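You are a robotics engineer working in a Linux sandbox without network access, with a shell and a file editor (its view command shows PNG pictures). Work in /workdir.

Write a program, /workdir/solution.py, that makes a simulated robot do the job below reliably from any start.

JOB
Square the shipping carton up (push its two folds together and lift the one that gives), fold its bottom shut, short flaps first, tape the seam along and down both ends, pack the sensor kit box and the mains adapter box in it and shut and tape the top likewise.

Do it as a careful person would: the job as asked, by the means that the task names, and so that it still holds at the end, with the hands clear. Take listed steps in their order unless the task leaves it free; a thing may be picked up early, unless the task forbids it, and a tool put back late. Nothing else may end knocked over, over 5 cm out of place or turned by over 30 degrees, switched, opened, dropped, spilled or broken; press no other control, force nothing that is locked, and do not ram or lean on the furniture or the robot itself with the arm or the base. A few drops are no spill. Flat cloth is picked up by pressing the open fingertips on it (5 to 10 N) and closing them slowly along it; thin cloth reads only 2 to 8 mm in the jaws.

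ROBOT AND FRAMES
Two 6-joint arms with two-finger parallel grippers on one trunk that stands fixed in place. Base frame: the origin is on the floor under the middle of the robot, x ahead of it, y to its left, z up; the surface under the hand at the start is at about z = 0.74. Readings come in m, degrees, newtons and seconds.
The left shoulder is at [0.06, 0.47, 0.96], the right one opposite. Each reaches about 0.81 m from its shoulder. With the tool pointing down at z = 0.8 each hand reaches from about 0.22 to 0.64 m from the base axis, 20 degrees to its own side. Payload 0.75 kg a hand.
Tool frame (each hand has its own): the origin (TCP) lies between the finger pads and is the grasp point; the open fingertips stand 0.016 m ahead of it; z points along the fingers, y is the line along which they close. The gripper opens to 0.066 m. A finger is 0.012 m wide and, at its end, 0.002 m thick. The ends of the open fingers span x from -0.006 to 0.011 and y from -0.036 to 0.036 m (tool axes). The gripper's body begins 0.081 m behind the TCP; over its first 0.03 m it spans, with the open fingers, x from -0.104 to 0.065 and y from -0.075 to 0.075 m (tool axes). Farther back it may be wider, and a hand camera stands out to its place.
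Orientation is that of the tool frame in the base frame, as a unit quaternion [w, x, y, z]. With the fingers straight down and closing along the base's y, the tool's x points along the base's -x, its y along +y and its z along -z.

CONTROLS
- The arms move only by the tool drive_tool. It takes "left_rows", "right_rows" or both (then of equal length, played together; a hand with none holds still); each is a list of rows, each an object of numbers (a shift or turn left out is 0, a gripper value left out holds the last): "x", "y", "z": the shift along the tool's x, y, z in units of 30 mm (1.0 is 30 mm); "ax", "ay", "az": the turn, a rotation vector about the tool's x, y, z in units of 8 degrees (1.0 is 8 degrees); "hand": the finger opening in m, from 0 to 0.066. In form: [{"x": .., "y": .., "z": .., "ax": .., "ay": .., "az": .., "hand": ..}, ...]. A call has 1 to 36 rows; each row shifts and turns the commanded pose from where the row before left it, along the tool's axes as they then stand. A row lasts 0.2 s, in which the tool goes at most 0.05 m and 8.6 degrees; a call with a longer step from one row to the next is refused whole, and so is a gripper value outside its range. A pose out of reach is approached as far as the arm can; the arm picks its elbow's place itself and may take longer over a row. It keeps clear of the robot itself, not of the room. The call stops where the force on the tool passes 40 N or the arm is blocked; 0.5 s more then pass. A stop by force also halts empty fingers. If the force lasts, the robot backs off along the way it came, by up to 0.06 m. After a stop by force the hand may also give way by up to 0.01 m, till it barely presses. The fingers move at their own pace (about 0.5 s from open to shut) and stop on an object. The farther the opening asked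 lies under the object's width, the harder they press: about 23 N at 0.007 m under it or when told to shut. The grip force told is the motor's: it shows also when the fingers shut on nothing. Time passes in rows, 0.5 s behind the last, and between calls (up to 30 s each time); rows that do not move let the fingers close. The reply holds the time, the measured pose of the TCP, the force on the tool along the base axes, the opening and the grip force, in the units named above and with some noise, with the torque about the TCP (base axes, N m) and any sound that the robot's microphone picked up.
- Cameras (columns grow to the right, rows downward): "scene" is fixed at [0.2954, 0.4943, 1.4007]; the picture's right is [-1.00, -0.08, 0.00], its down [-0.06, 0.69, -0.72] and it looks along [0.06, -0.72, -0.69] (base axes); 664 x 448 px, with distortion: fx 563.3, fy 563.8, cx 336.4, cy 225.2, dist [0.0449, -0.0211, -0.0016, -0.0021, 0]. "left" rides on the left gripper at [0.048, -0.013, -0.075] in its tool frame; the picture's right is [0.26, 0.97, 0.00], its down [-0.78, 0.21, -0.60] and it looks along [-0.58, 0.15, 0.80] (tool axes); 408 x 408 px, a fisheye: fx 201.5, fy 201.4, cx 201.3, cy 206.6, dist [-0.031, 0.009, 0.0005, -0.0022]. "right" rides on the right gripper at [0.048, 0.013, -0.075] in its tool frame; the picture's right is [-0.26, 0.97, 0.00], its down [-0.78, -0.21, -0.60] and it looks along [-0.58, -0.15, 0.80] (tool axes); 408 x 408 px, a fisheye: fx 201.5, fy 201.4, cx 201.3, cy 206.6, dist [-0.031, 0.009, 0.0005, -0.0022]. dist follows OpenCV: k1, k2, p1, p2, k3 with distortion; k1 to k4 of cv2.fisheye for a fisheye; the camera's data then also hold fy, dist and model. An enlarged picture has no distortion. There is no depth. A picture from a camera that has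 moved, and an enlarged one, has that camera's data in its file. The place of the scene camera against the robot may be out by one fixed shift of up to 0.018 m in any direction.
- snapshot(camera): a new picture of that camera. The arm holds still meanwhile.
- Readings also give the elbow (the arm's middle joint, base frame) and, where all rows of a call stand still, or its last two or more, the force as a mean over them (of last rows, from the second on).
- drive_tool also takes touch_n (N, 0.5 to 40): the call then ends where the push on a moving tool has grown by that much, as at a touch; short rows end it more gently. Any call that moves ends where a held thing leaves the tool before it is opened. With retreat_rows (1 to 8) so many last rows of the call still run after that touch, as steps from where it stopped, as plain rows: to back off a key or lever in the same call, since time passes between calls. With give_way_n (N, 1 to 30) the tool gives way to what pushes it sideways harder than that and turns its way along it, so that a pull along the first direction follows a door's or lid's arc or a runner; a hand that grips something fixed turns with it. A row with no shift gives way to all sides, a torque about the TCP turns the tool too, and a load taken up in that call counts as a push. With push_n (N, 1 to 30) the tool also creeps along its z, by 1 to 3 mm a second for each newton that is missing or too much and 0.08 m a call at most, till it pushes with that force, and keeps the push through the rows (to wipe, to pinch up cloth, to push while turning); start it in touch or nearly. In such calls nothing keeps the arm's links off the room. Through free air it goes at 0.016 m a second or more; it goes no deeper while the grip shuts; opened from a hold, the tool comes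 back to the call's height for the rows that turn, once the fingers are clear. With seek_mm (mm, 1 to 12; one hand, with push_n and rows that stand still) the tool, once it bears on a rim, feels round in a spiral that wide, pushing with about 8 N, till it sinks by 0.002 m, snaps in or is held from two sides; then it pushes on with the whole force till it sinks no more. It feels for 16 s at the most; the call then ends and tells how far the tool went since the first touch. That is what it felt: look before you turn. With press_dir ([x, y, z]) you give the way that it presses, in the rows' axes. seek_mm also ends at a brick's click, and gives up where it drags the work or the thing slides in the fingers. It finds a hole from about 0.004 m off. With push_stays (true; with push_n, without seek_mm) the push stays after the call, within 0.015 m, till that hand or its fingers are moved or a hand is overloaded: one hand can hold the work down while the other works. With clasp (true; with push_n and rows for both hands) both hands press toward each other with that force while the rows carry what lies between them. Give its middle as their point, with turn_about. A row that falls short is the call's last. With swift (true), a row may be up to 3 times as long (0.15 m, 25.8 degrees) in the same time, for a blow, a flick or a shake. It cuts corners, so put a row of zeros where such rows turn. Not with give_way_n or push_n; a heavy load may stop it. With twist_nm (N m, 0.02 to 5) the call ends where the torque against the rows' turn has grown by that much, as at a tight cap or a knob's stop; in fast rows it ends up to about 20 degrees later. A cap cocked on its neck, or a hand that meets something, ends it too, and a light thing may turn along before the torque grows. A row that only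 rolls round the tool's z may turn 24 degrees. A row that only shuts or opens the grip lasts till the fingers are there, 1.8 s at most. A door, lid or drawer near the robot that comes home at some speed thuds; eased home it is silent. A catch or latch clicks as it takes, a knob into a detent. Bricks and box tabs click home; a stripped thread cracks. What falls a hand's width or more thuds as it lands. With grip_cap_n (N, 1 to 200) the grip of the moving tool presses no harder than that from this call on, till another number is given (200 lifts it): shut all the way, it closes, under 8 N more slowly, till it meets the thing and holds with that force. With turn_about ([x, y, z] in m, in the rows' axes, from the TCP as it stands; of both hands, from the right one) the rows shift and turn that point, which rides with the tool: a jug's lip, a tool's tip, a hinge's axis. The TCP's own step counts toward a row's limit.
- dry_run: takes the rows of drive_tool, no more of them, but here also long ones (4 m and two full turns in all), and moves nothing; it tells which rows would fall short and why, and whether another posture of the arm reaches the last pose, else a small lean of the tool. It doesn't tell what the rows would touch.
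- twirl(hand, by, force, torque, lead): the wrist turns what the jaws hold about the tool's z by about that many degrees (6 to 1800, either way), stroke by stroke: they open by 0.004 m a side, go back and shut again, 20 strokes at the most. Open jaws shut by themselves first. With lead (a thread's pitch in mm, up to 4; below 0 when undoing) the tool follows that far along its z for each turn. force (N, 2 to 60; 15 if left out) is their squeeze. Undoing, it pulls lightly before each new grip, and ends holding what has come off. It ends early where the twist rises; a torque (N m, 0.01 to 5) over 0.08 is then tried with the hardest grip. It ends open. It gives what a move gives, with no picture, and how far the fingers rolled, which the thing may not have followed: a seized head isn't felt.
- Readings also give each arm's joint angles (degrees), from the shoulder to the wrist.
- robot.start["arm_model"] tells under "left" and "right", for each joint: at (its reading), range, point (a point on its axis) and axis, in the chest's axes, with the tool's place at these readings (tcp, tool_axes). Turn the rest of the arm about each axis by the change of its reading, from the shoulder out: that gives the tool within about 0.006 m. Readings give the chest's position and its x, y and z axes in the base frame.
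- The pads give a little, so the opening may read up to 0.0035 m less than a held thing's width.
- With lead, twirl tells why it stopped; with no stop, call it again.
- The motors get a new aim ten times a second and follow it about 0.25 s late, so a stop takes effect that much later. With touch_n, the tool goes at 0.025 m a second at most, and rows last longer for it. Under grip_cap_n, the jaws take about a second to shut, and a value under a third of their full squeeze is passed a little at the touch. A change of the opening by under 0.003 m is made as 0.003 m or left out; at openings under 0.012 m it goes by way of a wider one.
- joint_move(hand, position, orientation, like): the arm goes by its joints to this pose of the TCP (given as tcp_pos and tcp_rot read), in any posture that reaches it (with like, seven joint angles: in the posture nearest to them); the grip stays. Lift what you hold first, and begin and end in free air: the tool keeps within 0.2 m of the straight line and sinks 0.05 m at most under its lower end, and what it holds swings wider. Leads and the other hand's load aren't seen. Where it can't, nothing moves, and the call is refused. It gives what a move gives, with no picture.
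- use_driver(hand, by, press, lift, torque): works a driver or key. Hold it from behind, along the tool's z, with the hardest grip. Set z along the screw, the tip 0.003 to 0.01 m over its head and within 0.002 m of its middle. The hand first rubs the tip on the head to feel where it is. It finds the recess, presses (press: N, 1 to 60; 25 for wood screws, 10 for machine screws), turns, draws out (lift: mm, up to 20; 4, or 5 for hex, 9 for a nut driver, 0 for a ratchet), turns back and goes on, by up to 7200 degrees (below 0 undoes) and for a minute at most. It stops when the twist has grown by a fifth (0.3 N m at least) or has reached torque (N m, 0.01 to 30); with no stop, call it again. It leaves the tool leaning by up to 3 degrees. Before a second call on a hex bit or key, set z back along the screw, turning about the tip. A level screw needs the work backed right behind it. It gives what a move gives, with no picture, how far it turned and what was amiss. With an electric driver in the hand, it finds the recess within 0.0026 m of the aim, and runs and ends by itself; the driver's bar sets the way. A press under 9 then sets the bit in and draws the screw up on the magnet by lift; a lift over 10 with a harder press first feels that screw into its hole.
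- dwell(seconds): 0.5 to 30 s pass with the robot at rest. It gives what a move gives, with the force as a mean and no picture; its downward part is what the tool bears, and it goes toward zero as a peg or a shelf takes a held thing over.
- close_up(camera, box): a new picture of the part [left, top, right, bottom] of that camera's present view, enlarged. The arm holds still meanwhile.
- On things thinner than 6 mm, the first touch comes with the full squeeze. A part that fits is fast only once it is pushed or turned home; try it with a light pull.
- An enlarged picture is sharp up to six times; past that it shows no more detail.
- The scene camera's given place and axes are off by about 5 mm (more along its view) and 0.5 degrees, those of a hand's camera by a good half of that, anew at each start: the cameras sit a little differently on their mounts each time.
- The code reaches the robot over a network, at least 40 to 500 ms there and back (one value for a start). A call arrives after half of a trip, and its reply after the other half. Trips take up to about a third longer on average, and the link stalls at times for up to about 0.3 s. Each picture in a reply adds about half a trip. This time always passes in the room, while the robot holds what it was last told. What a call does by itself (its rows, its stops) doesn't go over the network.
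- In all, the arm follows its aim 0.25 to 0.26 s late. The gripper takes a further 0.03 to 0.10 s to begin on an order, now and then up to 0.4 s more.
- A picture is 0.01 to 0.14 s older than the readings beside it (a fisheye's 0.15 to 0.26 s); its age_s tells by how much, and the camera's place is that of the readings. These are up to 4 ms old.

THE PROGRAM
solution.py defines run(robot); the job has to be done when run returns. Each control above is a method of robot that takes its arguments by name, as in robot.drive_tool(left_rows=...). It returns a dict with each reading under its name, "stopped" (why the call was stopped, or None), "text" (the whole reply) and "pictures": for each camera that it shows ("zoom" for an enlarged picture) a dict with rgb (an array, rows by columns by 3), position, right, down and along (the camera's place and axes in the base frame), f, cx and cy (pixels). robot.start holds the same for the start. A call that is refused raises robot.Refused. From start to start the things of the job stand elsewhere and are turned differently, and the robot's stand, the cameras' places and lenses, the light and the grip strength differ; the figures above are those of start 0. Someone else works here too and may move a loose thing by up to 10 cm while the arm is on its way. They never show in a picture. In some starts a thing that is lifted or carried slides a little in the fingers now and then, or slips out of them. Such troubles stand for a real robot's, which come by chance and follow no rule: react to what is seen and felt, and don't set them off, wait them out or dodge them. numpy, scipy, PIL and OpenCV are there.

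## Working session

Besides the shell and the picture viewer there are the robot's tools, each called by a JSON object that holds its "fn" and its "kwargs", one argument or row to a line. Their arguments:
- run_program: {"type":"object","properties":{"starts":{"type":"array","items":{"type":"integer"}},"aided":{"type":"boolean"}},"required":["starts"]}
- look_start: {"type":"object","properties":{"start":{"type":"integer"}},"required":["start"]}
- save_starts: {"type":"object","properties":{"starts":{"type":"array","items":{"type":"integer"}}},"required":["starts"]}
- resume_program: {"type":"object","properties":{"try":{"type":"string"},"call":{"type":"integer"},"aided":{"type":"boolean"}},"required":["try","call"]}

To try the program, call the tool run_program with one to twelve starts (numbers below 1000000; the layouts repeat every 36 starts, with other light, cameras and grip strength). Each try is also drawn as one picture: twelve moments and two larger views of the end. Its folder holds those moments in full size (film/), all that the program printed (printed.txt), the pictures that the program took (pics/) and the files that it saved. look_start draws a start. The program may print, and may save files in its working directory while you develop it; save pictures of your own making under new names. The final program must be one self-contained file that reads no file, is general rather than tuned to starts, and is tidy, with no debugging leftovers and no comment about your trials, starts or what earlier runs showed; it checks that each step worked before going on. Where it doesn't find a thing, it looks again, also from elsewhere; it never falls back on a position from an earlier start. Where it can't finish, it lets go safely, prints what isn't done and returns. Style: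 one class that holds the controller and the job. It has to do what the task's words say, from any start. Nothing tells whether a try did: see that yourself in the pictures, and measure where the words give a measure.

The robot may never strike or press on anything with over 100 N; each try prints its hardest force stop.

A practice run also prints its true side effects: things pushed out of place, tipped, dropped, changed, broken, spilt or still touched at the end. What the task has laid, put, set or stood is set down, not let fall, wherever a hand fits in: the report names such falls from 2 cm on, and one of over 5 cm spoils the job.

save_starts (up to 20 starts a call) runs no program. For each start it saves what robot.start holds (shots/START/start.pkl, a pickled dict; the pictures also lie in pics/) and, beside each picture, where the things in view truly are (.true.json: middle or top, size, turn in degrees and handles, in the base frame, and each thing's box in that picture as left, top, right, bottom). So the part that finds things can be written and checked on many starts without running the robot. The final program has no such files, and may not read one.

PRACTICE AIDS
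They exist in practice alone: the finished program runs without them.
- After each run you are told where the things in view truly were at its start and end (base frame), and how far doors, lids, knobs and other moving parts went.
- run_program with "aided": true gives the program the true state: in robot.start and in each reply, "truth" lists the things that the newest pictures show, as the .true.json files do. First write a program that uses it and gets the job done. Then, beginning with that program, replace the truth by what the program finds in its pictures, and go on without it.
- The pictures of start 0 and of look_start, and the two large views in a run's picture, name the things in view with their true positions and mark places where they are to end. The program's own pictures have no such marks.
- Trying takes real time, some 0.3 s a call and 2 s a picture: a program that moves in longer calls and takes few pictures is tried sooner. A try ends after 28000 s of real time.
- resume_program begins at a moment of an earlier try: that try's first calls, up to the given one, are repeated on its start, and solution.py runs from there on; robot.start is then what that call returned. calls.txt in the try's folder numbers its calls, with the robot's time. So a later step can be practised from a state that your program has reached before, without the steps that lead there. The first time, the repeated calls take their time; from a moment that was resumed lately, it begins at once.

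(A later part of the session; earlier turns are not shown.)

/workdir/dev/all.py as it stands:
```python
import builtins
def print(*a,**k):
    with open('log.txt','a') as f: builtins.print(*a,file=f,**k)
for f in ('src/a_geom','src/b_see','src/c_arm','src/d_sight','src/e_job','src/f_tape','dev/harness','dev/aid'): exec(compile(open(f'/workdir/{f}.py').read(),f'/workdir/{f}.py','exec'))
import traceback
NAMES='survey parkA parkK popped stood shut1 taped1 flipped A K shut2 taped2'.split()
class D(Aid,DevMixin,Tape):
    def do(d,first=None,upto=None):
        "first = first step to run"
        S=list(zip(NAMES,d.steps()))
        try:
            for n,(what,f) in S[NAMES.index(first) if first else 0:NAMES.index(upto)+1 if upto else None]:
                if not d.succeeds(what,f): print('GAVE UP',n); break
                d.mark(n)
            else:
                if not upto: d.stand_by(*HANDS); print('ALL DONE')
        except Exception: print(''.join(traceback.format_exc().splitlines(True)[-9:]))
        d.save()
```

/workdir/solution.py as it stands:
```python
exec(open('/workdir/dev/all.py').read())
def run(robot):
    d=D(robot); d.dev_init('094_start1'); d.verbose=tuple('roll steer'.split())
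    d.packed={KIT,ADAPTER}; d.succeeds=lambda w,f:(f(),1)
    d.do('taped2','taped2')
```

{"fn": "resume_program", "kwargs": {
  "try": "101_start1",
  "call": 438,
  "aided": true
}}

```text
start 1: the program ran to its end; ended at 909 s after 110 calls; force stops 0; side effects: none; picture: runs/102_start1/film.png
truly, at the start (base frame, m): sensor kit box middle [0.577, 0.056, 0.76], turned 149.0 degrees; shipping carton inside top [0.36, -0.11, 0.818], turned -115.0 degrees; mains adapter box middle [0.334, 0.047, 0.76], turned 2.0 degrees; shipping carton back wall middle [0.337, -0.264, 0.751], turned to 178.0 degrees (shut 90.0, open 0.0); shipping carton left wall middle [0.414, -0.102, 0.748], turned to 2.0 degrees (shut 90.0, open 0.0); shipping carton back bottom flap middle [0.257, -0.227, 0.751], turned to 0.0 degrees (shut 90.0, open 0.0); shipping carton front bottom flap middle [0.32, -0.091, 0.742], turned to 0.0 degrees (shut 90.0, open 0.0); shipping carton back top flap middle [0.417, -0.302, 0.751], turned to 0.0 degrees (shut 90.0, open 0.0); shipping carton front top flap middle [0.481, -0.167, 0.742], turned to 0.0 degrees (shut 90.0, open 0.0); shipping carton left bottom flap middle [0.337, -0.065, 0.748], turned to 0.0 degrees (shut 90.0, open 0.0); shipping carton left top flap middle [0.49, -0.138, 0.748], turned to 0.0 degrees (shut 90.0, open 0.0); burnt power module middle [0.34, 0.84, 0.749], turned -84.0 degrees; red tape gun middle [0.473, -0.444, 0.769], turned 22.0 degrees; long thumb nut middle [0.34, 0.956, 0.797], turned -90.0 degrees; green patch plug middle [0.422, 0.454, 0.746], turned -90.0 degrees; green patch lead middle [0.313, 0.43, 0.743]
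truly, at the end (base frame, m): shipping carton middle [0.451, -0.1, 0.792], turned -55.0 degrees; shipping carton left top flap middle [0.351, -0.09, 0.837], turned to 93.2 degrees (shut 90.0, open 0.0); shipping carton right top flap middle [0.428, -0.204, 0.839], turned to 90.0 degrees (shut 90.0, open 0.0); shipping carton back top flap middle [0.36, -0.172, 0.843], turned to 90.1 degrees (shut 90.0, open 0.0); shipping carton left wall middle [0.328, -0.06, 0.792], turned to 87.5 degrees (shut 90.0, open 0.0); shipping carton right wall middle [0.451, -0.235, 0.792], turned to 87.5 degrees (shut 90.0, open 0.0); shipping carton front top flap middle [0.42, -0.122, 0.843], turned to 90.3 degrees (shut 90.0, open 0.0); shipping carton back wall middle [0.329, -0.194, 0.792], turned to 92.5 degrees (shut 90.0, open 0.0); red tape gun middle [0.475, -0.446, 0.769], turned 21.0 degrees; blue patch lead middle [0.313, 0.222, 0.743]; blue patch plug middle [0.422, 0.198, 0.746], turned -90.0 degrees; blue patch plug middle [0.422, 0.246, 0.746], turned -90.0 degrees
truly, parts that move: shipping carton back wall turns from 90 (shut) to 0 (open) degrees: 178 at the start, 92.5 to 178 on the way, 92.5 at the end; shipping carton left wall turns from 90 (shut) to 0 (open) degrees: 2 at the start, 2 to 87.5 on the way, 87.5 at the end; shipping carton back bottom flap turns from 90 (shut) to 0 (open) degrees: 0 at the start, 0 to 90 on the way, 90 at the end; shipping carton front bottom flap turns from 90 (shut) to 0 (open) degrees: 0 at the start, 0 to 0 on the way, 0 at the end; shipping carton back top flap turns from 90 (shut) to 0 (open) degrees: 0 at the start, 0 to 90.3 on the way, 90.1 at the end; shipping carton front top flap turns from 90 (shut) to 0 (open) degrees: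 0 at the start, 0 to 90.3 on the way, 90.3 at the end; shipping carton left bottom flap turns from 90 (shut) to 0 (open) degrees: 0 at the start, 0 to 89.7 on the way, 89.7 at the end; shipping carton left top flap turns from 90 (shut) to 0 (open) degrees: 0 at the start, 0 to 93.3 on the way, 93.2 at the end
```

```bash
cd /workdir && cat runs/102*/log.txt | cut -c1-200
```

```text
restored carried 770.1 770.2
   station [  0.39   -0.155 127.   ] 8
== MARK carried call 438 t=770.2 real=0
   recheck tape gun [ 0.4091 -0.4985 21.4592] 0.84
   tape g err [15. -2.] 0.5
   confirm [ 3. -0.  0.] 0.71
[460] -0.16 0.003 -20 0 | true -161 13 -8 axle t,z -1 2 | read -163 12 -10 axle -0 2 | piv -0 0 0 F 5 6 -4 car 3 3 -0 -1 
[464] -0.135 0.003 -20 0 | true -134 3 3 axle t,z -2 -0 | read -135 1 2 axle -0 0 | piv -1 0 1 F -4 -7 -5 car 3 3 -0 -1 
         steer 1 -1 -0 0 -0 -0 0 0 0.79
[467] -0.1213 0.003 -20 0 | true -124 3 1 axle t,z -2 0 | read -121 1 3 axle -0 0 | piv -0 -0 2 F -9 -6 -5 car 3 3 -0 -1  rip
         steer 1 -1 0 0 -1 0 -0 2 0.78
  !![469] heard: snap, rip
[470] -0.1213 0.025 -20 0 | true -123 3 22 axle t,z -2 0 | read -117 2 25 axle 0 0 | piv -1 0 3 F -4 -0 -8 car 3 3 -0 -1  snap, rip
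         steer 2 -2 0 0 -0 -0 -0 3 0.77
[473] -0.1213 0.05 -20 0 | true -122 1 46 axle t,z -2 0 | read -116 1 50 axle -0 0 | piv -1 0 3 F -6 -1 -8 car 3 3 -0 -1 
         steer 1 -3 1 -0 -0 -0 -0 3 0.79
[476] -0.1213 0.069 -20 0 | true -114 0 69 axle t,z -0 1 | read -113 -1 70 axle -0 0 | piv 1 -0 2 F -0 -1 -9 car 3 3 -0 -1 
         steer -0 -3 1 0 -0 0 -0 2 0.78
[479] -0.105 0.07 -15 0 | true -97 1 69 axle t,z -3 0 | read -96 -0 70 axle -1 0 | piv -1 -0 2 F -4 -6 -3 car 3 3 -0 -1 
         steer -0 -3 1 0 -0 0 -0 2 0.78
[482] -0.095 0.0648 -10 0 | true -84 1 69 axle t,z -1 -0 | read -88 -1 67 axle -1 -0 | piv 1 -0 0 F -4 -5 4 car 3 3 -0 -1  rip
         steer 1 -3 1 0 -0 -0 -0 -0 0.76
[485] -0.06 0.0648 0 0 | true -45 5 70 axle t,z -2 0 | read -53 2 67 axle -0 -0 | piv -1 -0 -0 F -0 -1 5 car 3 3 -0 -1  rip, rip
         steer 4 -6 1 -0 -0 0 -1 -0 0.75
[488] -0.02 0.0648 15 0 | true -12 0 69 axle t,z 2 -0 | read -22 -4 68 axle 2 -1 | piv 1 -1 -0 F -6 2 7 car 3 3 -0 -1  rip, rip
         steer 1 -6 1 -0 -1 -0 -2 -0 0.77
== MARK mid call 492 t=836.6 real=100
[494] 0.01 0.0648 19 0 | true 22 2 68 axle t,z 0 -0 | read 15 -3 67 axle -0 -1 | piv 2 -1 1 F -4 3 8 car 3 2 -0 -1  rip
         steer 1 -7 0 -0 -0 -0 -1 1 0.77
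[497] 0.04 0.0648 23 0 | true 44 4 68 axle t,z -2 1 | read 42 -4 66 axle -1 -0 | piv -0 -1 3 F -4 4 8 car 3 2 -0 -1  rip, rip
         steer 1 -7 0 -0 -0 0 -2 2 0.77
[500] 0.07 0.0648 28 0 | true 72 4 68 axle t,z -0 0 | read 72 -3 65 axle -1 -0 | piv 1 -1 3 F -5 4 6 car 3 2 -0 -1  rip
         steer 2 -9 0 -0 -1 0 -2 3 0.76
[503] 0.097 0.0648 38 0 | true 94 4 68 axle t,z -1 1 | read 96 -3 63 axle -0 0 | piv -0 -1 5 F -7 5 4 car 3 2 -0 -1  rip, rip
         steer 0 -9 -0 -0 -1 1 -1 4 0.76
[506] 0.111 0.065 46 0 | true 127 9 49 axle t,z -1 1 | read 120 2 51 axle -1 1 | piv 1 -0 1 F -7 6 -7 car 3 2 -0 -1 
         steer 4 -11 2 -1 -0 0 -1 1 0.76
[509] 0.1218 0.056 53 0 | true 129 4 42 axle t,z -1 2 | read 121 -1 43 axle -0 2 | piv 0 -0 1 F -10 8 -4 car 3 2 -0 -1 
         steer 1 -12 1 -0 -1 0 -1 -0 0.75
[512] 0.1213 0.049 58 0 | true 126 2 30 axle t,z -1 3 | read 110 -3 40 axle 0 3 | piv -0 0 -3 F -5 8 -5 car 2 2 -0 -1  rip
         steer -3 -10 2 -1 -1 -0 -0 -1 0.73
[515] 0.1213 0.038 62 0 | true 126 -1 17 axle t,z -1 2 | read 110 -4 28 axle 0 3 | piv 0 1 -2 F -7 9 -3 car 2 2 -0 -1 
         steer -3 -9 1 0 -0 -0 -0 -3 0.75
[518] 0.1213 0.028 62 0 | true 125 1 8 axle t,z -1 2 | read 110 -3 19 axle 1 2 | piv 0 0 -3 F 5 1 -3 car 2 2 -0 -1  rip
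         steer -3 -7 1 0 0 -0 0 -3 0.75
  !![520] heard: snap, rip
[521] 0.1213 0.019 62 0 | true 125 3 -3 axle t,z -1 2 | read 110 -1 7 axle 0 3 | piv 0 0 -2 F 5 -1 -3 car 2 2 -0 -1  snap, rip
         steer 0 -7 1 0 -0 -0 -0 -3 0.77
== MARK laid call 522 t=856.9 real=150
[524] 0.1213 0.012 62 0 | true 124 3 -8 axle t,z -1 2 | read 110 -1 2 axle 0 2 | piv 0 0 -2 F 6 -1 -1 car 2 2 -0 -1 
[526] 0.1213 0.013 52 0 | true 123 6 -7 axle t,z -1 2 | read 108 3 1 axle 0 3 | piv 0 1 -2 F 12 -7 -5 car 2 2 -0 -1  rip
[528] 0.1213 0.014 44 0 | true 123 9 -4 axle t,z -1 3 | read 107 4 3 axle 0 3 | piv -0 0 -2 F 11 -7 -5 car 2 2 -0 -1 
[530] 0.1213 0.014 37 0 | true 126 8 -1 axle t,z -2 2 | read 109 4 5 axle -0 2 | piv -0 1 -2 F 8 -7 -4 car 2 2 -0 -1 
[532] 0.155 0.019 38 0 | true 175 11 3 axle t,z -2 1 | read 160 6 8 axle -1 2 | piv 0 1 -2 F -8 7 -5 car 2 2 -0 -1 
  !![533] heard: snap
[534] 0.15 0.09 25 0 | true 175 9 73 axle t,z -3 1 | read 157 4 77 axle -1 1 | piv -0 0 -2 F 8 -7 -2 car 2 2 -0 -1  snap
[537] -0.08 0.11 0 0 | true -60 -3 110 axle t,z 1 0 | read -73 -1 107 axle -1 0 | piv 3 0 -2 F 2 6 -7 car 2 2 -0 -1 
[548] upr true 390 -148 125 -2 93 90 90 90 | guess 3 -0 1 | fit 0 2 1 2 -1 -1 -0 -0 [0.63 0.55]
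   tape [0.45 0.52 0.55 0.56 0.57 0.54 0.57 0.55 0.56 0.58 0.55 0.57 0.52 0.46]
== MARK taped2 call 548 t=908.8 real=226
```

```bash
cd /workdir && ls && wc -l src/*.py dev/*.py && cat go.sh && cat src/a_geom.py
```

```text
data
dev
go.sh
hist
old
pics
runs
shots
solution.py
src
start0
tmp
   158 src/a_geom.py
   258 src/b_see.py
   331 src/c_arm.py
   190 src/d_sight.py
   518 src/e_job.py
   312 src/f_tape.py
    42 dev/aid.py
    18 dev/all.py
     2 dev/fake.py
    76 dev/harness.py
    16 dev/layouts.py
   236 dev/lib.py
    47 dev/offline.py
    26 dev/vis.py
  2230 total
#!/bin/bash
# go.sh SRC FIRST UPTO [verbose] [pre python] [post python]
cat > /workdir/solution.py <<F
exec(open('/workdir/dev/all.py').read())
def run(robot):
    d=D(robot); d.dev_init(${1:+'$1'}); d.verbose=tuple('$4'.split())
    $5
    d.do('$2','$3')
    $6
F
mkdir -p /workdir/hist; cat /workdir/src/*.py > /workdir/hist/$(date +%d%H%M%S).py
from contextlib import suppress
from functools import partial
from itertools import cycle, product

import numpy as np
import cv2
from scipy.linalg import block_diag
from scipy.spatial.transform import Rotation

X, Y, Z = np.eye(3)
HANDS = ("left", "right")
SIDE = {"left": 1, "right": -1}

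# The arm: link lengths (m), joint ranges (degrees) and the fingertips' lead over the TCP.
ELBOW = np.array([0.0596, 0.0, 0.3])
FOREARM, HAND, TIP = 0.3, 0.1998, 0.016
JOINTS = [0, 1, 3, 4, 5, 6]
LOW = np.array([-175.0, -104, 2, -175, -105, -175]) + 2
HIGH = np.array([175.0, 70, 178, 175, 126, 175]) - 2
STIFFNESS = np.array([45.0, 230, 200, 60, 45, 10.5])
LAG = np.array([0.2, 0.55, 0.42, 0.1, 0.2, 0.3])
SAG = np.array([0.0, 0.35, 0.3, 0.3, 0.0, -0.3])
TABLE, DECK = 0.74, 0.833

# The carton's frame: x along the seam to the robot's left, y across it to the near side, origin amid the walls.
LONG, WIDE, LOW_HINGE, HIGH_HINGE, FLAP, SKIN = 0.107, 0.0765, 0.0465, 0.0505, 0.075, 0.002
FLAPS = {"left": X, "right": -X, "near": Y, "far": -Y}
MIDDLE_HEIGHT = {"lying": TABLE + WIDE + SKIN, "inverted": TABLE + HIGH_HINGE + FLAP, "upright": TABLE + HIGH_HINGE + SKIN}
KIT, ADAPTER, GUN, PACK = "sensor kit box", "mains adapter box", "tape gun", "flat carton"
BOXES = {ADAPTER: np.array([0.082, 0.05, 0.04]), KIT: np.array([0.11, 0.054, 0.04])}
BOX_BALLS = np.array([(along, 0, 0, 0.032) for along in (-0.03, 0, 0.03)])

# The tape gun's frame: origin amid its handle, x towards the roller, z along the roller's axle.
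TAIL, GRASP, ROLL, ROLLER = np.array([(-0.042, 0, 0), (0.038, 0, -0.003), (0.1255, 0.027, 0), (0.23, -0.033, 0)])
NOSE = np.array([0.244, 0, -0.028])
GUN_BALLS = np.array([(-0.045, 0, 0, 0.022), (-0.005, 0, 0, 0.022), (*ROLL, 0.062),
                      (0.19, -0.02, 0, 0.033), (0.226, -0.028, 0, 0.028)])


class Trouble(Exception):
    """A step that could not be done."""


def require(condition, trouble):
    if not condition:
        raise Trouble(trouble)


def vec(*values):
    return np.array(values, float)


def unit(v):
    return np.asarray(v, float) / np.linalg.norm(v)


def wrap(degrees, period=360):
    return (degrees + period / 2) % period - period / 2


def turn(axis, degrees):
    """Rotation matrices about base axis 0, 1 or 2, for one angle or an array of them."""
    a = np.radians(degrees)
    R = np.zeros(np.shape(a) + (3, 3))
    i, j = (axis + 1) % 3, (axis + 2) % 3
    R[..., axis, axis] = 1
    R[..., i, i] = R[..., j, j] = np.cos(a)
    R[..., j, i] = np.sin(a)
    R[..., i, j] = -np.sin(a)
    return R


def rotvec(R):
    return Rotation.from_matrix(R).as_rotvec()


def rotation(v):
    return Rotation.from_rotvec(v).as_matrix()


def heading(degrees):
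    return turn(2, degrees)[:, 0]


def bearing(v):
    return float(np.degrees(np.arctan2(v[1], v[0])))


def aim(yaw, pitch, roll=0):
    """Tool axes: pointing along `yaw`, `pitch` below the level; at roll 0 the camera bracket is on top."""
    return turn(2, yaw) @ turn(1, 90 + pitch) @ turn(2, roll)


def tips_at(point, R):
    """The tool pose that puts the fingertips at a point."""
    return np.asarray(point, float) - TIP * R[:, 2], R


def blend(a, b, t):
    return a[0] + (b[0] - a[0]) * t, rotation(rotvec(b[1] @ a[1].T) * t) @ a[1]


def block(centre, size, R=np.eye(3)):
    """A cuboid to keep clear of."""
    return np.asarray(centre, float), np.asarray(size, float) / 2, R


def gap_to(solid, points):
    centre, half, R = solid
    d = np.abs((points - centre) @ R) - half
    return np.linalg.norm(np.maximum(d, 0), axis=-1) + np.minimum(d.max(axis=-1), 0)


def steps(a, b, shift, degrees, whole=True):
    """How many steps of at most this shift and turn lead from one pose to another."""
    angle = np.degrees(np.arccos(np.clip((np.sum(a[1] * b[1]) - 1) / 2, -1, 1)))
    count = max(np.linalg.norm(b[0] - a[0]) / shift, angle / degrees)
    return max(1, int(np.ceil(count))) if whole else count


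def between(poses):
    """The poses with others filled in between them."""
    filled = [poses[0]]
    for a, b in zip(poses, poses[1:]):
        parts = steps(a, b, 0.04, 12)
        filled += [blend(a, b, (k + 1) / parts) for k in range(parts)]
    return filled


def flap_frame(name, angle):
    """In the carton's frame: the middle of an upper flap's hinge, and its axes along, away from and off the hinge."""
    out, a = FLAPS[name], np.radians(angle)
    hinge = out * (LONG, WIDE, 0) + Z * (LOW_HINGE if out[0] else HIGH_HINGE)
    return hinge, np.column_stack([np.cross(Z, out), Z * np.cos(a) - out * np.sin(a), out * np.cos(a) + Z * np.sin(a)])


GUN_TOOL = aim(0, 51, 180)
# How the gun can lie: its axes at yaw 0, and its handle's height over the table.
LIES = {"face up": (np.eye(3), 0.029), "face down": (turn(0, 180), 0.029),
        "on its roll": (turn(1, -21) @ turn(0, -90), 0.033), "on its roller": (turn(1, -7) @ turn(0, 90), 0.018)}
# Opening the flat carton: the angle of its short walls, and the push along them (N).
OPENING = [(11, 6), (11, 9), (11, 12), (25, 11), (40, 9), (55, 7), (72, 6), (92, 6), (108, 6), (124, 5), (108, 5), (92, 4)]
SHORT_FOLD = (0, 25, 50, 75, 100, 122)
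# How a box goes in: its middle along the seam and over the table, and how far the hand leans to the left.
SET_DOWN = {ADAPTER: [(-0.03, 0.22, 18), (-0.035, 0.08, 18), (-0.052, 0.045, 18)],
            KIT: [(-0.015, 0.22, 14), (0, 0.13, 5), (0.015, 0.08, 0), (0.015, 0.047, 0), (0, 0.044, 0), (0, 0.028, 0)]}
# The roller's way: its axle along the seam and up, the gun's lean ahead, and the push along the seam and up (N).
TAPE_START = [(-0.16, 0.003, -20, 0, 0), (-0.135, 0.003, -20, 0, 0), (-0.1213, 0.003, -20, 2.5, 0), (-0.1213, 0.025, -20, 2.5, 1.5)]
TAPE_ON = [(-0.1213, 0.05, -20, 2.5, 1.5), (-0.1213, 0.069, -20, 0.5, 1.5), (-0.105, 0.07, -15, 1, 0),
           (-0.095, 0.0648, -10, 1, -5), (-0.06, 0.0648, 0, 1, -6), (-0.02, 0.0648, 15, 1, -6)]
TAPE_OFF = [(0.01, 0.0648, 19, 1, -6), (0.04, 0.0648, 23, 0.5, -5.5), (0.07, 0.0648, 28, 0.5, -5), (0.097, 0.0648, 38, 0, -4),
            (0.111, 0.065, 46, 0, -2), (0.1218, 0.056, 53, -1, -0.5), (0.1213, 0.049, 58, -4.5, 0), (0.1213, 0.038, 62, -4.5, 0)]
TAPE_END = [(0.1213, 0.028, 62, -4.5, 0), (0.1213, 0.019, 62, -4.5, 0)]
TAPE_CUT = [(0.1213, 0.012, 62, -4.5, 0), (0.1213, 0.013, 52, -4, 0), (0.1213, 0.014, 44, -4, 0), (0.1213, 0.014, 37, -3, 0)]
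TAPE_CLEAR = [(0.155, 0.019, 38, 0, 0), (0.15, 0.09, 25, 0, 0), (-0.08, 0.11, 0, 0, 0)]
# Where else to look for the carton: changes of its x, y and yaw, the least first.
NEARBY = sorted(product((0, 0.045, -0.045, 0.09, -0.09), (0, 0.045, -0.045, 0.09, -0.09), (0, 22, -22)),
                key=lambda move: np.hypot(*move[:2]) + 0.002 * abs(move[2]))
```

```bash
cd /workdir && cat src/c_arm.py
```

```text
class Arms:
    def __init__(self, robot):
        self.robot = robot
        self.state = robot.start
        self.shoulder = {h: vec(0.06, 0.47 * SIDE[h], 0.96) for h in HANDS}
        self.offset = {h: np.zeros(6) for h in HANDS}
        self.command = {h: self.reading(h)[1] for h in HANDS}
        self.in_step = {h: False for h in HANDS}
        self.target = {h: self.joints(h) for h in HANDS}
        self.bias = {h: np.zeros(6) for h in HANDS}
        self.trend = {h: np.zeros(6) for h in HANDS}
        self.push = {h: np.zeros(3) for h in HANDS}
        self.working_point = {h: TIP * Z for h in HANDS}
        self.solids = {"deck": block((-0.13, 0, DECK - 0.2), (0.6, 1.6, 0.4))}
        self.held = {}
        self.bumps = {h: [] for h in HANDS}
        self.heard = ""
        self.random = np.random.default_rng(0)

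    # ---- readings

    def call(self, name, **arguments):
        reply = getattr(self.robot, name)(**arguments)
        if "left_tcp_pos" in reply:
            self.state = reply
        self.heard += reply["text"].partition("heard:")[2].partition("\n")[0]
        return reply

    def reading(self, hand):
        """The joint angles and the tool's pose as the motors tell them."""
        w, x, y, z = self.state[hand + "_tcp_rot"]
        pose = vec(*self.state[hand + "_tcp_pos"]), Rotation.from_quat([x, y, z, w]).as_matrix()
        return vec(*self.state[hand + "_joint angles"])[JOINTS], pose

    def corrected(self, hand, q, pose):
        """The tool's true pose at a reading, by the joint offsets that the calibration has found."""
        (p0, R0), (p1, R1) = self.forward(hand, q), self.forward(hand, q + self.offset[hand])
        return pose[0] + p1 - p0, R1 @ R0.T @ pose[1]

    def pose(self, hand):
        return self.corrected(hand, *self.reading(hand))

    def tips(self, hand):
        p, R = self.pose(hand)
        return p + TIP * R[:, 2]

    def joints(self, hand):
        return self.reading(hand)[0] + self.offset[hand]

    def opening(self, hand):
        return self.state[hand + "_grip_width"]

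    def has_lost(self, hand):
        return hand in self.held and self.opening(hand) < self.held[hand]["width"] - 0.006

    def goal(self, hand):
        return self.forward(hand, self.target[hand])

    # ---- kinematics

    def links(self, hand, q):
        """Elbow, wrist, TCP, tool axes and joint axes for one set of joint angles or an array of them."""
        q = np.asarray(q, float)
        s = -SIDE[hand]
        R1 = turn(2, s * q[..., 0])
        R2 = R1 @ turn(1, q[..., 1])
        R3 = R2 @ turn(1, q[..., 2])
        R4 = R3 @ turn(2, s * q[..., 3])
        R = R4 @ turn(1, q[..., 4]) @ turn(2, s * q[..., 5])
        elbow = self.shoulder[hand] + R2 @ ELBOW
        wrist = elbow + FOREARM * R3[..., 2]
        axes = [s * R1[..., 2], R1[..., 1], R1[..., 1], s * R3[..., 2], R4[..., 1], s * R[..., 2]]
        return elbow, wrist, wrist + HAND * R[..., 2], R, axes

    def forward(self, hand, q):
        return self.links(hand, q)[2:4]

    def levers(self, hand, q, point):
        """For each joint, its axis and how far it shifts a point of the tool per radian."""
        elbow, wrist, tcp, R, axes = self.links(hand, q)
        pivots = np.array([self.shoulder[hand]] * 2 + [elbow] + [wrist] * 3)
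        return np.array(axes), np.cross(axes, tcp + R @ point - pivots)

    def yielding(self, hand, q, force):
        """How far the soft joints give (degrees) when the hand's working point presses with a force."""
        return np.degrees(self.levers(hand, q, self.working_point[hand])[1] @ force / STIFFNESS)

    def spare(self, hand, q):
        """How many degrees joint angles keep from the joints' limits and from a straight wrist or elbow."""
        q = q - self.offset[hand]
        return min((q - LOW).min(), (HIGH - q).min(), np.abs(q[..., 4]).min() - 8, (q[..., 2].min() - 21) / 2.5)

    def inverse(self, hand, pose, bend):
        """Joint angles for a pose with the wrist bent to the side `bend` (+1 or -1); None if out of reach."""
        p, R = pose
        s = -SIDE[hand]
        w = p - HAND * R[:, 2] - self.shoulder[hand]
        upper, lean = np.linalg.norm(ELBOW), np.arctan2(ELBOW[0], ELBOW[2])
        c = (w @ w - upper ** 2 - FOREARM ** 2) / (2 * upper * FOREARM)
        if abs(c) > 0.99:
            return None
        e = np.arccos(c)
        q2 = np.arctan2(np.hypot(w[0], w[1]), w[2]) - np.arctan2(FOREARM * np.sin(e), upper + FOREARM * c) - lean
        M = (turn(2, bearing(w)) @ turn(1, np.degrees(q2 + e + lean))).T @ R
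        q = np.degrees([s * np.arctan2(w[1], w[0]), q2, e + lean,
                        s * np.arctan2(bend * M[1, 2], bend * M[0, 2]),
                        bend * np.arccos(np.clip(M[2, 2], -1, 1)),
                        s * np.arctan2(bend * M[2, 1], -bend * M[2, 0])])
        return q if self.spare(hand, q) >= 0 else None

    def follow(self, hand, poses, bend):
        """Joint angles along a row of close poses; None if the wrist would jump or a pose is out of reach."""
        path = []
        for pose in poses:
            q = self.inverse(hand, pose, bend)
            if q is None or (path and np.abs(q - path[-1]).max() > 60):
                return None
            path.append(q)

    # ---- keeping clear

    def spheres(self, hand, q, width=None, loaded=True):
        """Balls that cover the hand, its load and the arm: centres (..., n, 3) and radii."""
        y = (self.opening(hand) if width is None else width) / 2
        fingers = [(0, s * (y + out), z, r) for s in (-1, 1)
                   for out, z, r in ((0.001, 0.009, 0.007), (0.004, -0.008, 0.011), (0.008, -0.03, 0.017),
                                     (0.012, -0.058, 0.024))]
        body = [(0, -0.056, -0.092, 0.021), (0, 0.056, -0.092, 0.021), (0, 0, -0.1, 0.035),
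                (0.047, -0.013 * SIDE[hand], -0.088, 0.02), (-0.08, 0, -0.1, 0.028), (-0.05, 0, -0.125, 0.028),
                (0, 0, -0.15, 0.035)]
        local = np.vstack([fingers, body, *([self.held[hand]["balls"]] if loaded and hand in self.held else [])])
        elbow, wrist, tcp, R, _ = self.links(hand, q)
        tool = tcp[..., None, :] + np.einsum("...ij,nj->...ni", R, local[:, :3])
        arm = [wrist + (elbow - wrist) * t for t in np.linspace(0, 1, 6)]
        arm += [elbow + (self.shoulder[hand] - elbow) * t for t in (0.25, 0.5, 0.75, 1)]
        return np.concatenate([tool, np.stack(arm, -2)], -2), np.r_[local[:, 3], [0.038] * 6, [0.05] * 4]

    def clearance(self, hand, q, ignore=(), width=None):
        """The least distance of the arm at each set of joint angles from the known things and from the robot."""
        points, radii = self.spheres(hand, q, width, "load" not in ignore)
        low = slice(8 * ("table" in ignore), -2)
        gaps = [(points[..., low, 2] - TABLE - radii[low]).min(-1)]
        gaps += [(gap_to(solid, points) - radii).min(-1) for name, solid in self.solids.items() if name not in ignore]
        pairs = [(points[..., 8:-10, :], radii[8:-10], points[..., -8:, :], radii[-8:] - 0.02)]
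        if "mate" not in ignore:
            mate = HANDS[hand == "left"]
            pairs.append((points, radii, *self.spheres(mate, self.target[mate])))
        for a, ra, b, rb in pairs:
            apart = np.linalg.norm(a[..., :, None, :] - b[..., None, :, :], axis=-1) - ra[:, None] - rb
            gaps.append(apart.min((-1, -2)))
        return np.min(gaps, axis=0)

    def choose(self, options, ignore=(), width=None, bends=(1, -1)):
        """Of (hand, poses, merit) options, the one that its arm goes through most freely: hand, poses, bend, score."""
        best = None, None, None, 0
        for hand, way, merit in sorted(options, key=lambda option: -option[2]):
            for bend in bends if 12 * merit > best[3] else ():
                path = self.follow(hand, between(way), bend)
                if path is not None:
                    gap = self.clearance(hand, path, ["mate", *ignore], width).min()
                    detour = np.abs(path[0] - self.target[hand]).max() / (600 if hand in self.held else 4000)
                    bumps = sum(np.abs(path - q).max(1).min() < 12 for q in self.bumps[hand])
                    score = min(self.spare(hand, path) + 2, 1000 * gap, 12) * merit * (1 - detour) * 0.3 ** bumps
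                    if score > best[3]:
                        best = hand, way, bend, score
        return best

    def route(self, hand, end):
        """Corners in joint space from where the arm is to `end`, clear of everything known."""
        start = self.target[hand]
        weight = vec(1.0, 1.0, 0.8, 0.4, 0.5, 0.25)
        ends = self.clearance(hand, np.array([start, end]))

        def free(a, b):
            q = np.linspace(a, b, int(np.abs((b - a) * weight).max() / 1.5) + 2)
            need = 0.04
            for at, gap in zip((start, end), ends):
                need = np.minimum(need, gap - 0.002 + 0.001 * np.linalg.norm((q - at) * weight, axis=1))
            return np.all(self.clearance(hand, q) >= need)

        line = [blend(self.forward(hand, start), self.forward(hand, end), t) for t in np.linspace(0, 1, 17)]
        arcs = (self.follow(hand, [(p + Z * lift * np.sin(np.pi * k / 16), R) for k, (p, R) in enumerate(line)], np.sign(end[4]))
                for lift in (0, 0.03, 0.06, 0.1, 0.14) if hand in self.held and start[4] * end[4] > 0)
        for corners in (*arcs, [start, end]):
            if corners is not None and all(map(free, corners, corners[1:])):
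                return corners
        trees = [[(start, None)], [(end, None)]]
        for attempt in range(1500):
            mine, theirs = trees[attempt % 2], trees[1 - attempt % 2]
            base = mine[self.random.integers(len(mine))][0]
            q = base + self.random.normal(0, 12, 6) / weight + vec(0, -6, -3, 0, 0, 0)
            q = np.clip(q, np.maximum(LOW, vec(-40, -70, 20, -175, -105, -175)), HIGH)
            near = min(mine, key=lambda node: np.linalg.norm((node[0] - q) * weight))
            if not free(near[0], q):
                continue
            mine.append((q, near))
            near = min(theirs, key=lambda node: np.linalg.norm((node[0] - q) * weight))
            if free(q, near[0]):
                halves = []
                for node in (mine[-1], near)[::1 - 2 * (attempt % 2)]:
                    halves.append([])
                    while node:
                        halves[-1].append(node[0])
                        node = node[1]
                corners = halves[0][::-1] + halves[1]
                for _ in range(40):
                    i = self.random.integers(1, len(corners) - 1) if len(corners) > 2 else 0
                    for share in (1, 0.5, 0.2) if i else ():
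                        q = corners[i] + share * ((corners[i - 1] + corners[i + 1]) / 2 - corners[i])
                        if free(corners[i - 1], q) and free(q, corners[i + 1]):
                            corners[i:i + 1] = [] if share == 1 else [q]
                            break
                return corners
        raise Trouble(f"no clear way for the {hand} arm")

    # ---- moving

    def play(self, paths, grip=None, push=None, **options):
        """Run joint paths of equal length. `push` gives the force that a hand is to press with at each point."""
        count = len(next(iter(paths.values())))
        poses = {}
        for h, path in paths.items():
            aims = []
            for q, force in zip(path, np.broadcast_to((push or {}).get(h, self.push[h]), (count, 3))):
                self.trend[h] = np.clip(self.trend[h] + (q - self.target[h]) / 0.15, -1, 1)
                self.target[h], self.push[h] = q, force
                aims.append(q - self.offset[h] + self.bias[h] + LAG * self.trend[h] - SAG + self.yielding(h, q, force))
            poses[h] = [self.command[h]] + list(zip(*self.forward(h, np.clip(aims, LOW - 1.5, HIGH + 1.5))))
        rows = {h: [] for h in paths}
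        for i in range(count):
            parts = max(steps(poses[h][i], poses[h][i + 1], 0.048, 8.4) for h in paths)
            for h in paths:
                for k in range(parts):
                    (p0, R0), (p, R) = (blend(poses[h][i], poses[h][i + 1], t / parts) for t in (k, k + 1))
                    step = np.r_[R0.T @ (p - p0) / 0.03, np.degrees(rotvec(R0.T @ R)) / 8]
                    rows[h].append(dict(zip(("x", "y", "z", "ax", "ay", "az"), step.tolist())))
        for h in paths:
            self.command[h] = poses[h][-1]
            if grip and h in grip:
                rows[h][0]["hand"] = float(grip[h])
        for first in range(0, len(rows[h]), 36):
            reply = self.call("drive_tool", **{h + "_rows": rows[h][first:first + 36] for h in rows}, **options)
            if reply["stopped"]:
                for h in paths:
                    self.command[h], self.target[h] = self.reading(h)[1], self.joints(h)
                    self.bias[h], self.push[h], self.in_step[h] = np.zeros(6), np.zeros(3), False
                    self.bumps[h].append(self.target[h])
                raise Trouble(reply["stopped"].partition(" (the")[0])
            for h in paths:
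                self.in_step[h] &= "out of reach" not in reply["text"]
                if self.has_lost(h):
                    raise Trouble(f"the {self.held[h]['name']} has slipped out")

    def go(self, pace=0.025, grip=None, push=None, **ways):
        """Move each named hand in straight lines through a pose or a list of poses, `pace` m a row.

        `push` gives the force that a hand is to press with at its pose, or one for each of its poses."""
        ways = {h: [self.goal(h)] + ([way] if isinstance(way, tuple) else list(way)) for h, way in ways.items()}
        pushes = {h: [self.push[h], *np.broadcast_to((push or {}).get(h, self.push[h]), (len(way) - 1, 3))]
                  for h, way in ways.items()}
        poses, forces = {h: [] for h in ways}, {h: [] for h in ways}
        for i in range(max(map(len, ways.values())) - 1):
            legs = {h: np.minimum((i, i + 1), len(way) - 1) for h, way in ways.items()}
            parts = max(steps(ways[h][a], ways[h][b], pace, min(7, 400 * pace)) for h, (a, b) in legs.items())
            for h, (a, b) in legs.items():
                poses[h] += [blend(ways[h][a], ways[h][b], (k + 1) / parts) for k in range(parts)]
                forces[h] += list(np.linspace(pushes[h][a], pushes[h][b], parts + 1)[1:])
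        paths = {h: self.follow(h, poses[h], np.sign(self.target[h][4])) for h in ways}
        require(all(path is not None for path in paths.values()), "a move lies out of reach")
        self.play(paths, grip, forces)

    def shift(self, pace=0.025, grip=None, **moves):
        """Move hands by vectors, ending any push."""
        self.go(pace, grip, {h: np.zeros(3) for h in moves},
                **{h: (self.goal(h)[0] + move, self.goal(h)[1]) for h, move in moves.items()})

    def approach(self, *choices, grip=None, exactly=True):
        """Take hands through free air to the first poses of their chosen ways, and give the ways by hand."""
        for hand, way, bend, _ in choices:
            if hand is None:
                raise Trouble("no hand can reach")
            self.swing(hand, self.inverse(hand, way[0], bend), grip)
        if exactly:
            self.settle(*(choice[0] for choice in choices))
        return {choice[0]: choice[1] for choice in choices}

    def swing(self, hand, end, grip=None):
        corners, path = self.route(hand, end), []
        for a, b in zip(corners, corners[1:]):
            fine = list(zip(*self.forward(hand, np.linspace(a, b, 21))))
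            parts = max(20 * max(steps(p, q, 0.04, 7.5, whole=False) for p, q in zip(fine, fine[1:])),
                        np.abs(b - a).max() / 8)
            path += list(np.linspace(a, b, int(parts * (1.3 if hand in self.held else 1)) + 2)[1:])
        self.bias[hand] = np.zeros(6)
        self.play({hand: path}, None if grip is None else {hand: grip}, {hand: np.zeros(3)})
        if not self.in_step[hand]:
            p, R = self.command[hand]
            x, y, z, w = Rotation.from_matrix(R).as_quat().tolist()
            with suppress(self.robot.Refused):
                self.call("joint_move", hand=hand, position=p.tolist(), orientation=[w, x, y, z],
                          like=list(self.state[hand + "_joint angles"]))
                self.in_step[hand] = True

    def settle(self, *hands, within=0.002):
        """Take out what the soft joints lag behind their aim, in free air."""
        for _ in range(4):
            off = [h for h in hands if np.linalg.norm(self.pose(h)[0] - self.goal(h)[0]) > within]
            if not off:
                break
            for h in off:
                short = self.target[h] - self.joints(h)
                self.bias[h] = np.clip(self.bias[h] + 0.7 * short, -2, 2)
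                self.trend[h] = np.clip(self.trend[h] + short / 0.2, -1, 1)
            self.play({h: [self.target[h]] * 2 for h in off})

    def grip(self, **widths):
        self.call("drive_tool", **{h + "_rows": [{"hand": float(w)}] for h, w in widths.items()})

    def release(self, hand, width=0.066):
        self.grip(**{hand: width})
        self.held.pop(hand, None)
        self.working_point[hand] = TIP * Z

    def back_off(self):
        """Draw both hands back and up from whatever they touch, as far as they can go."""
        for h in HANDS:
            if self.tips(h)[2] < TABLE + 0.22:
                for move in (-0.03 * self.goal(h)[1][:, 2], 0.03 * Z, 0.03 * Z):
                    with suppress(Trouble):
                        self.shift(0.012, **{h: move})
```

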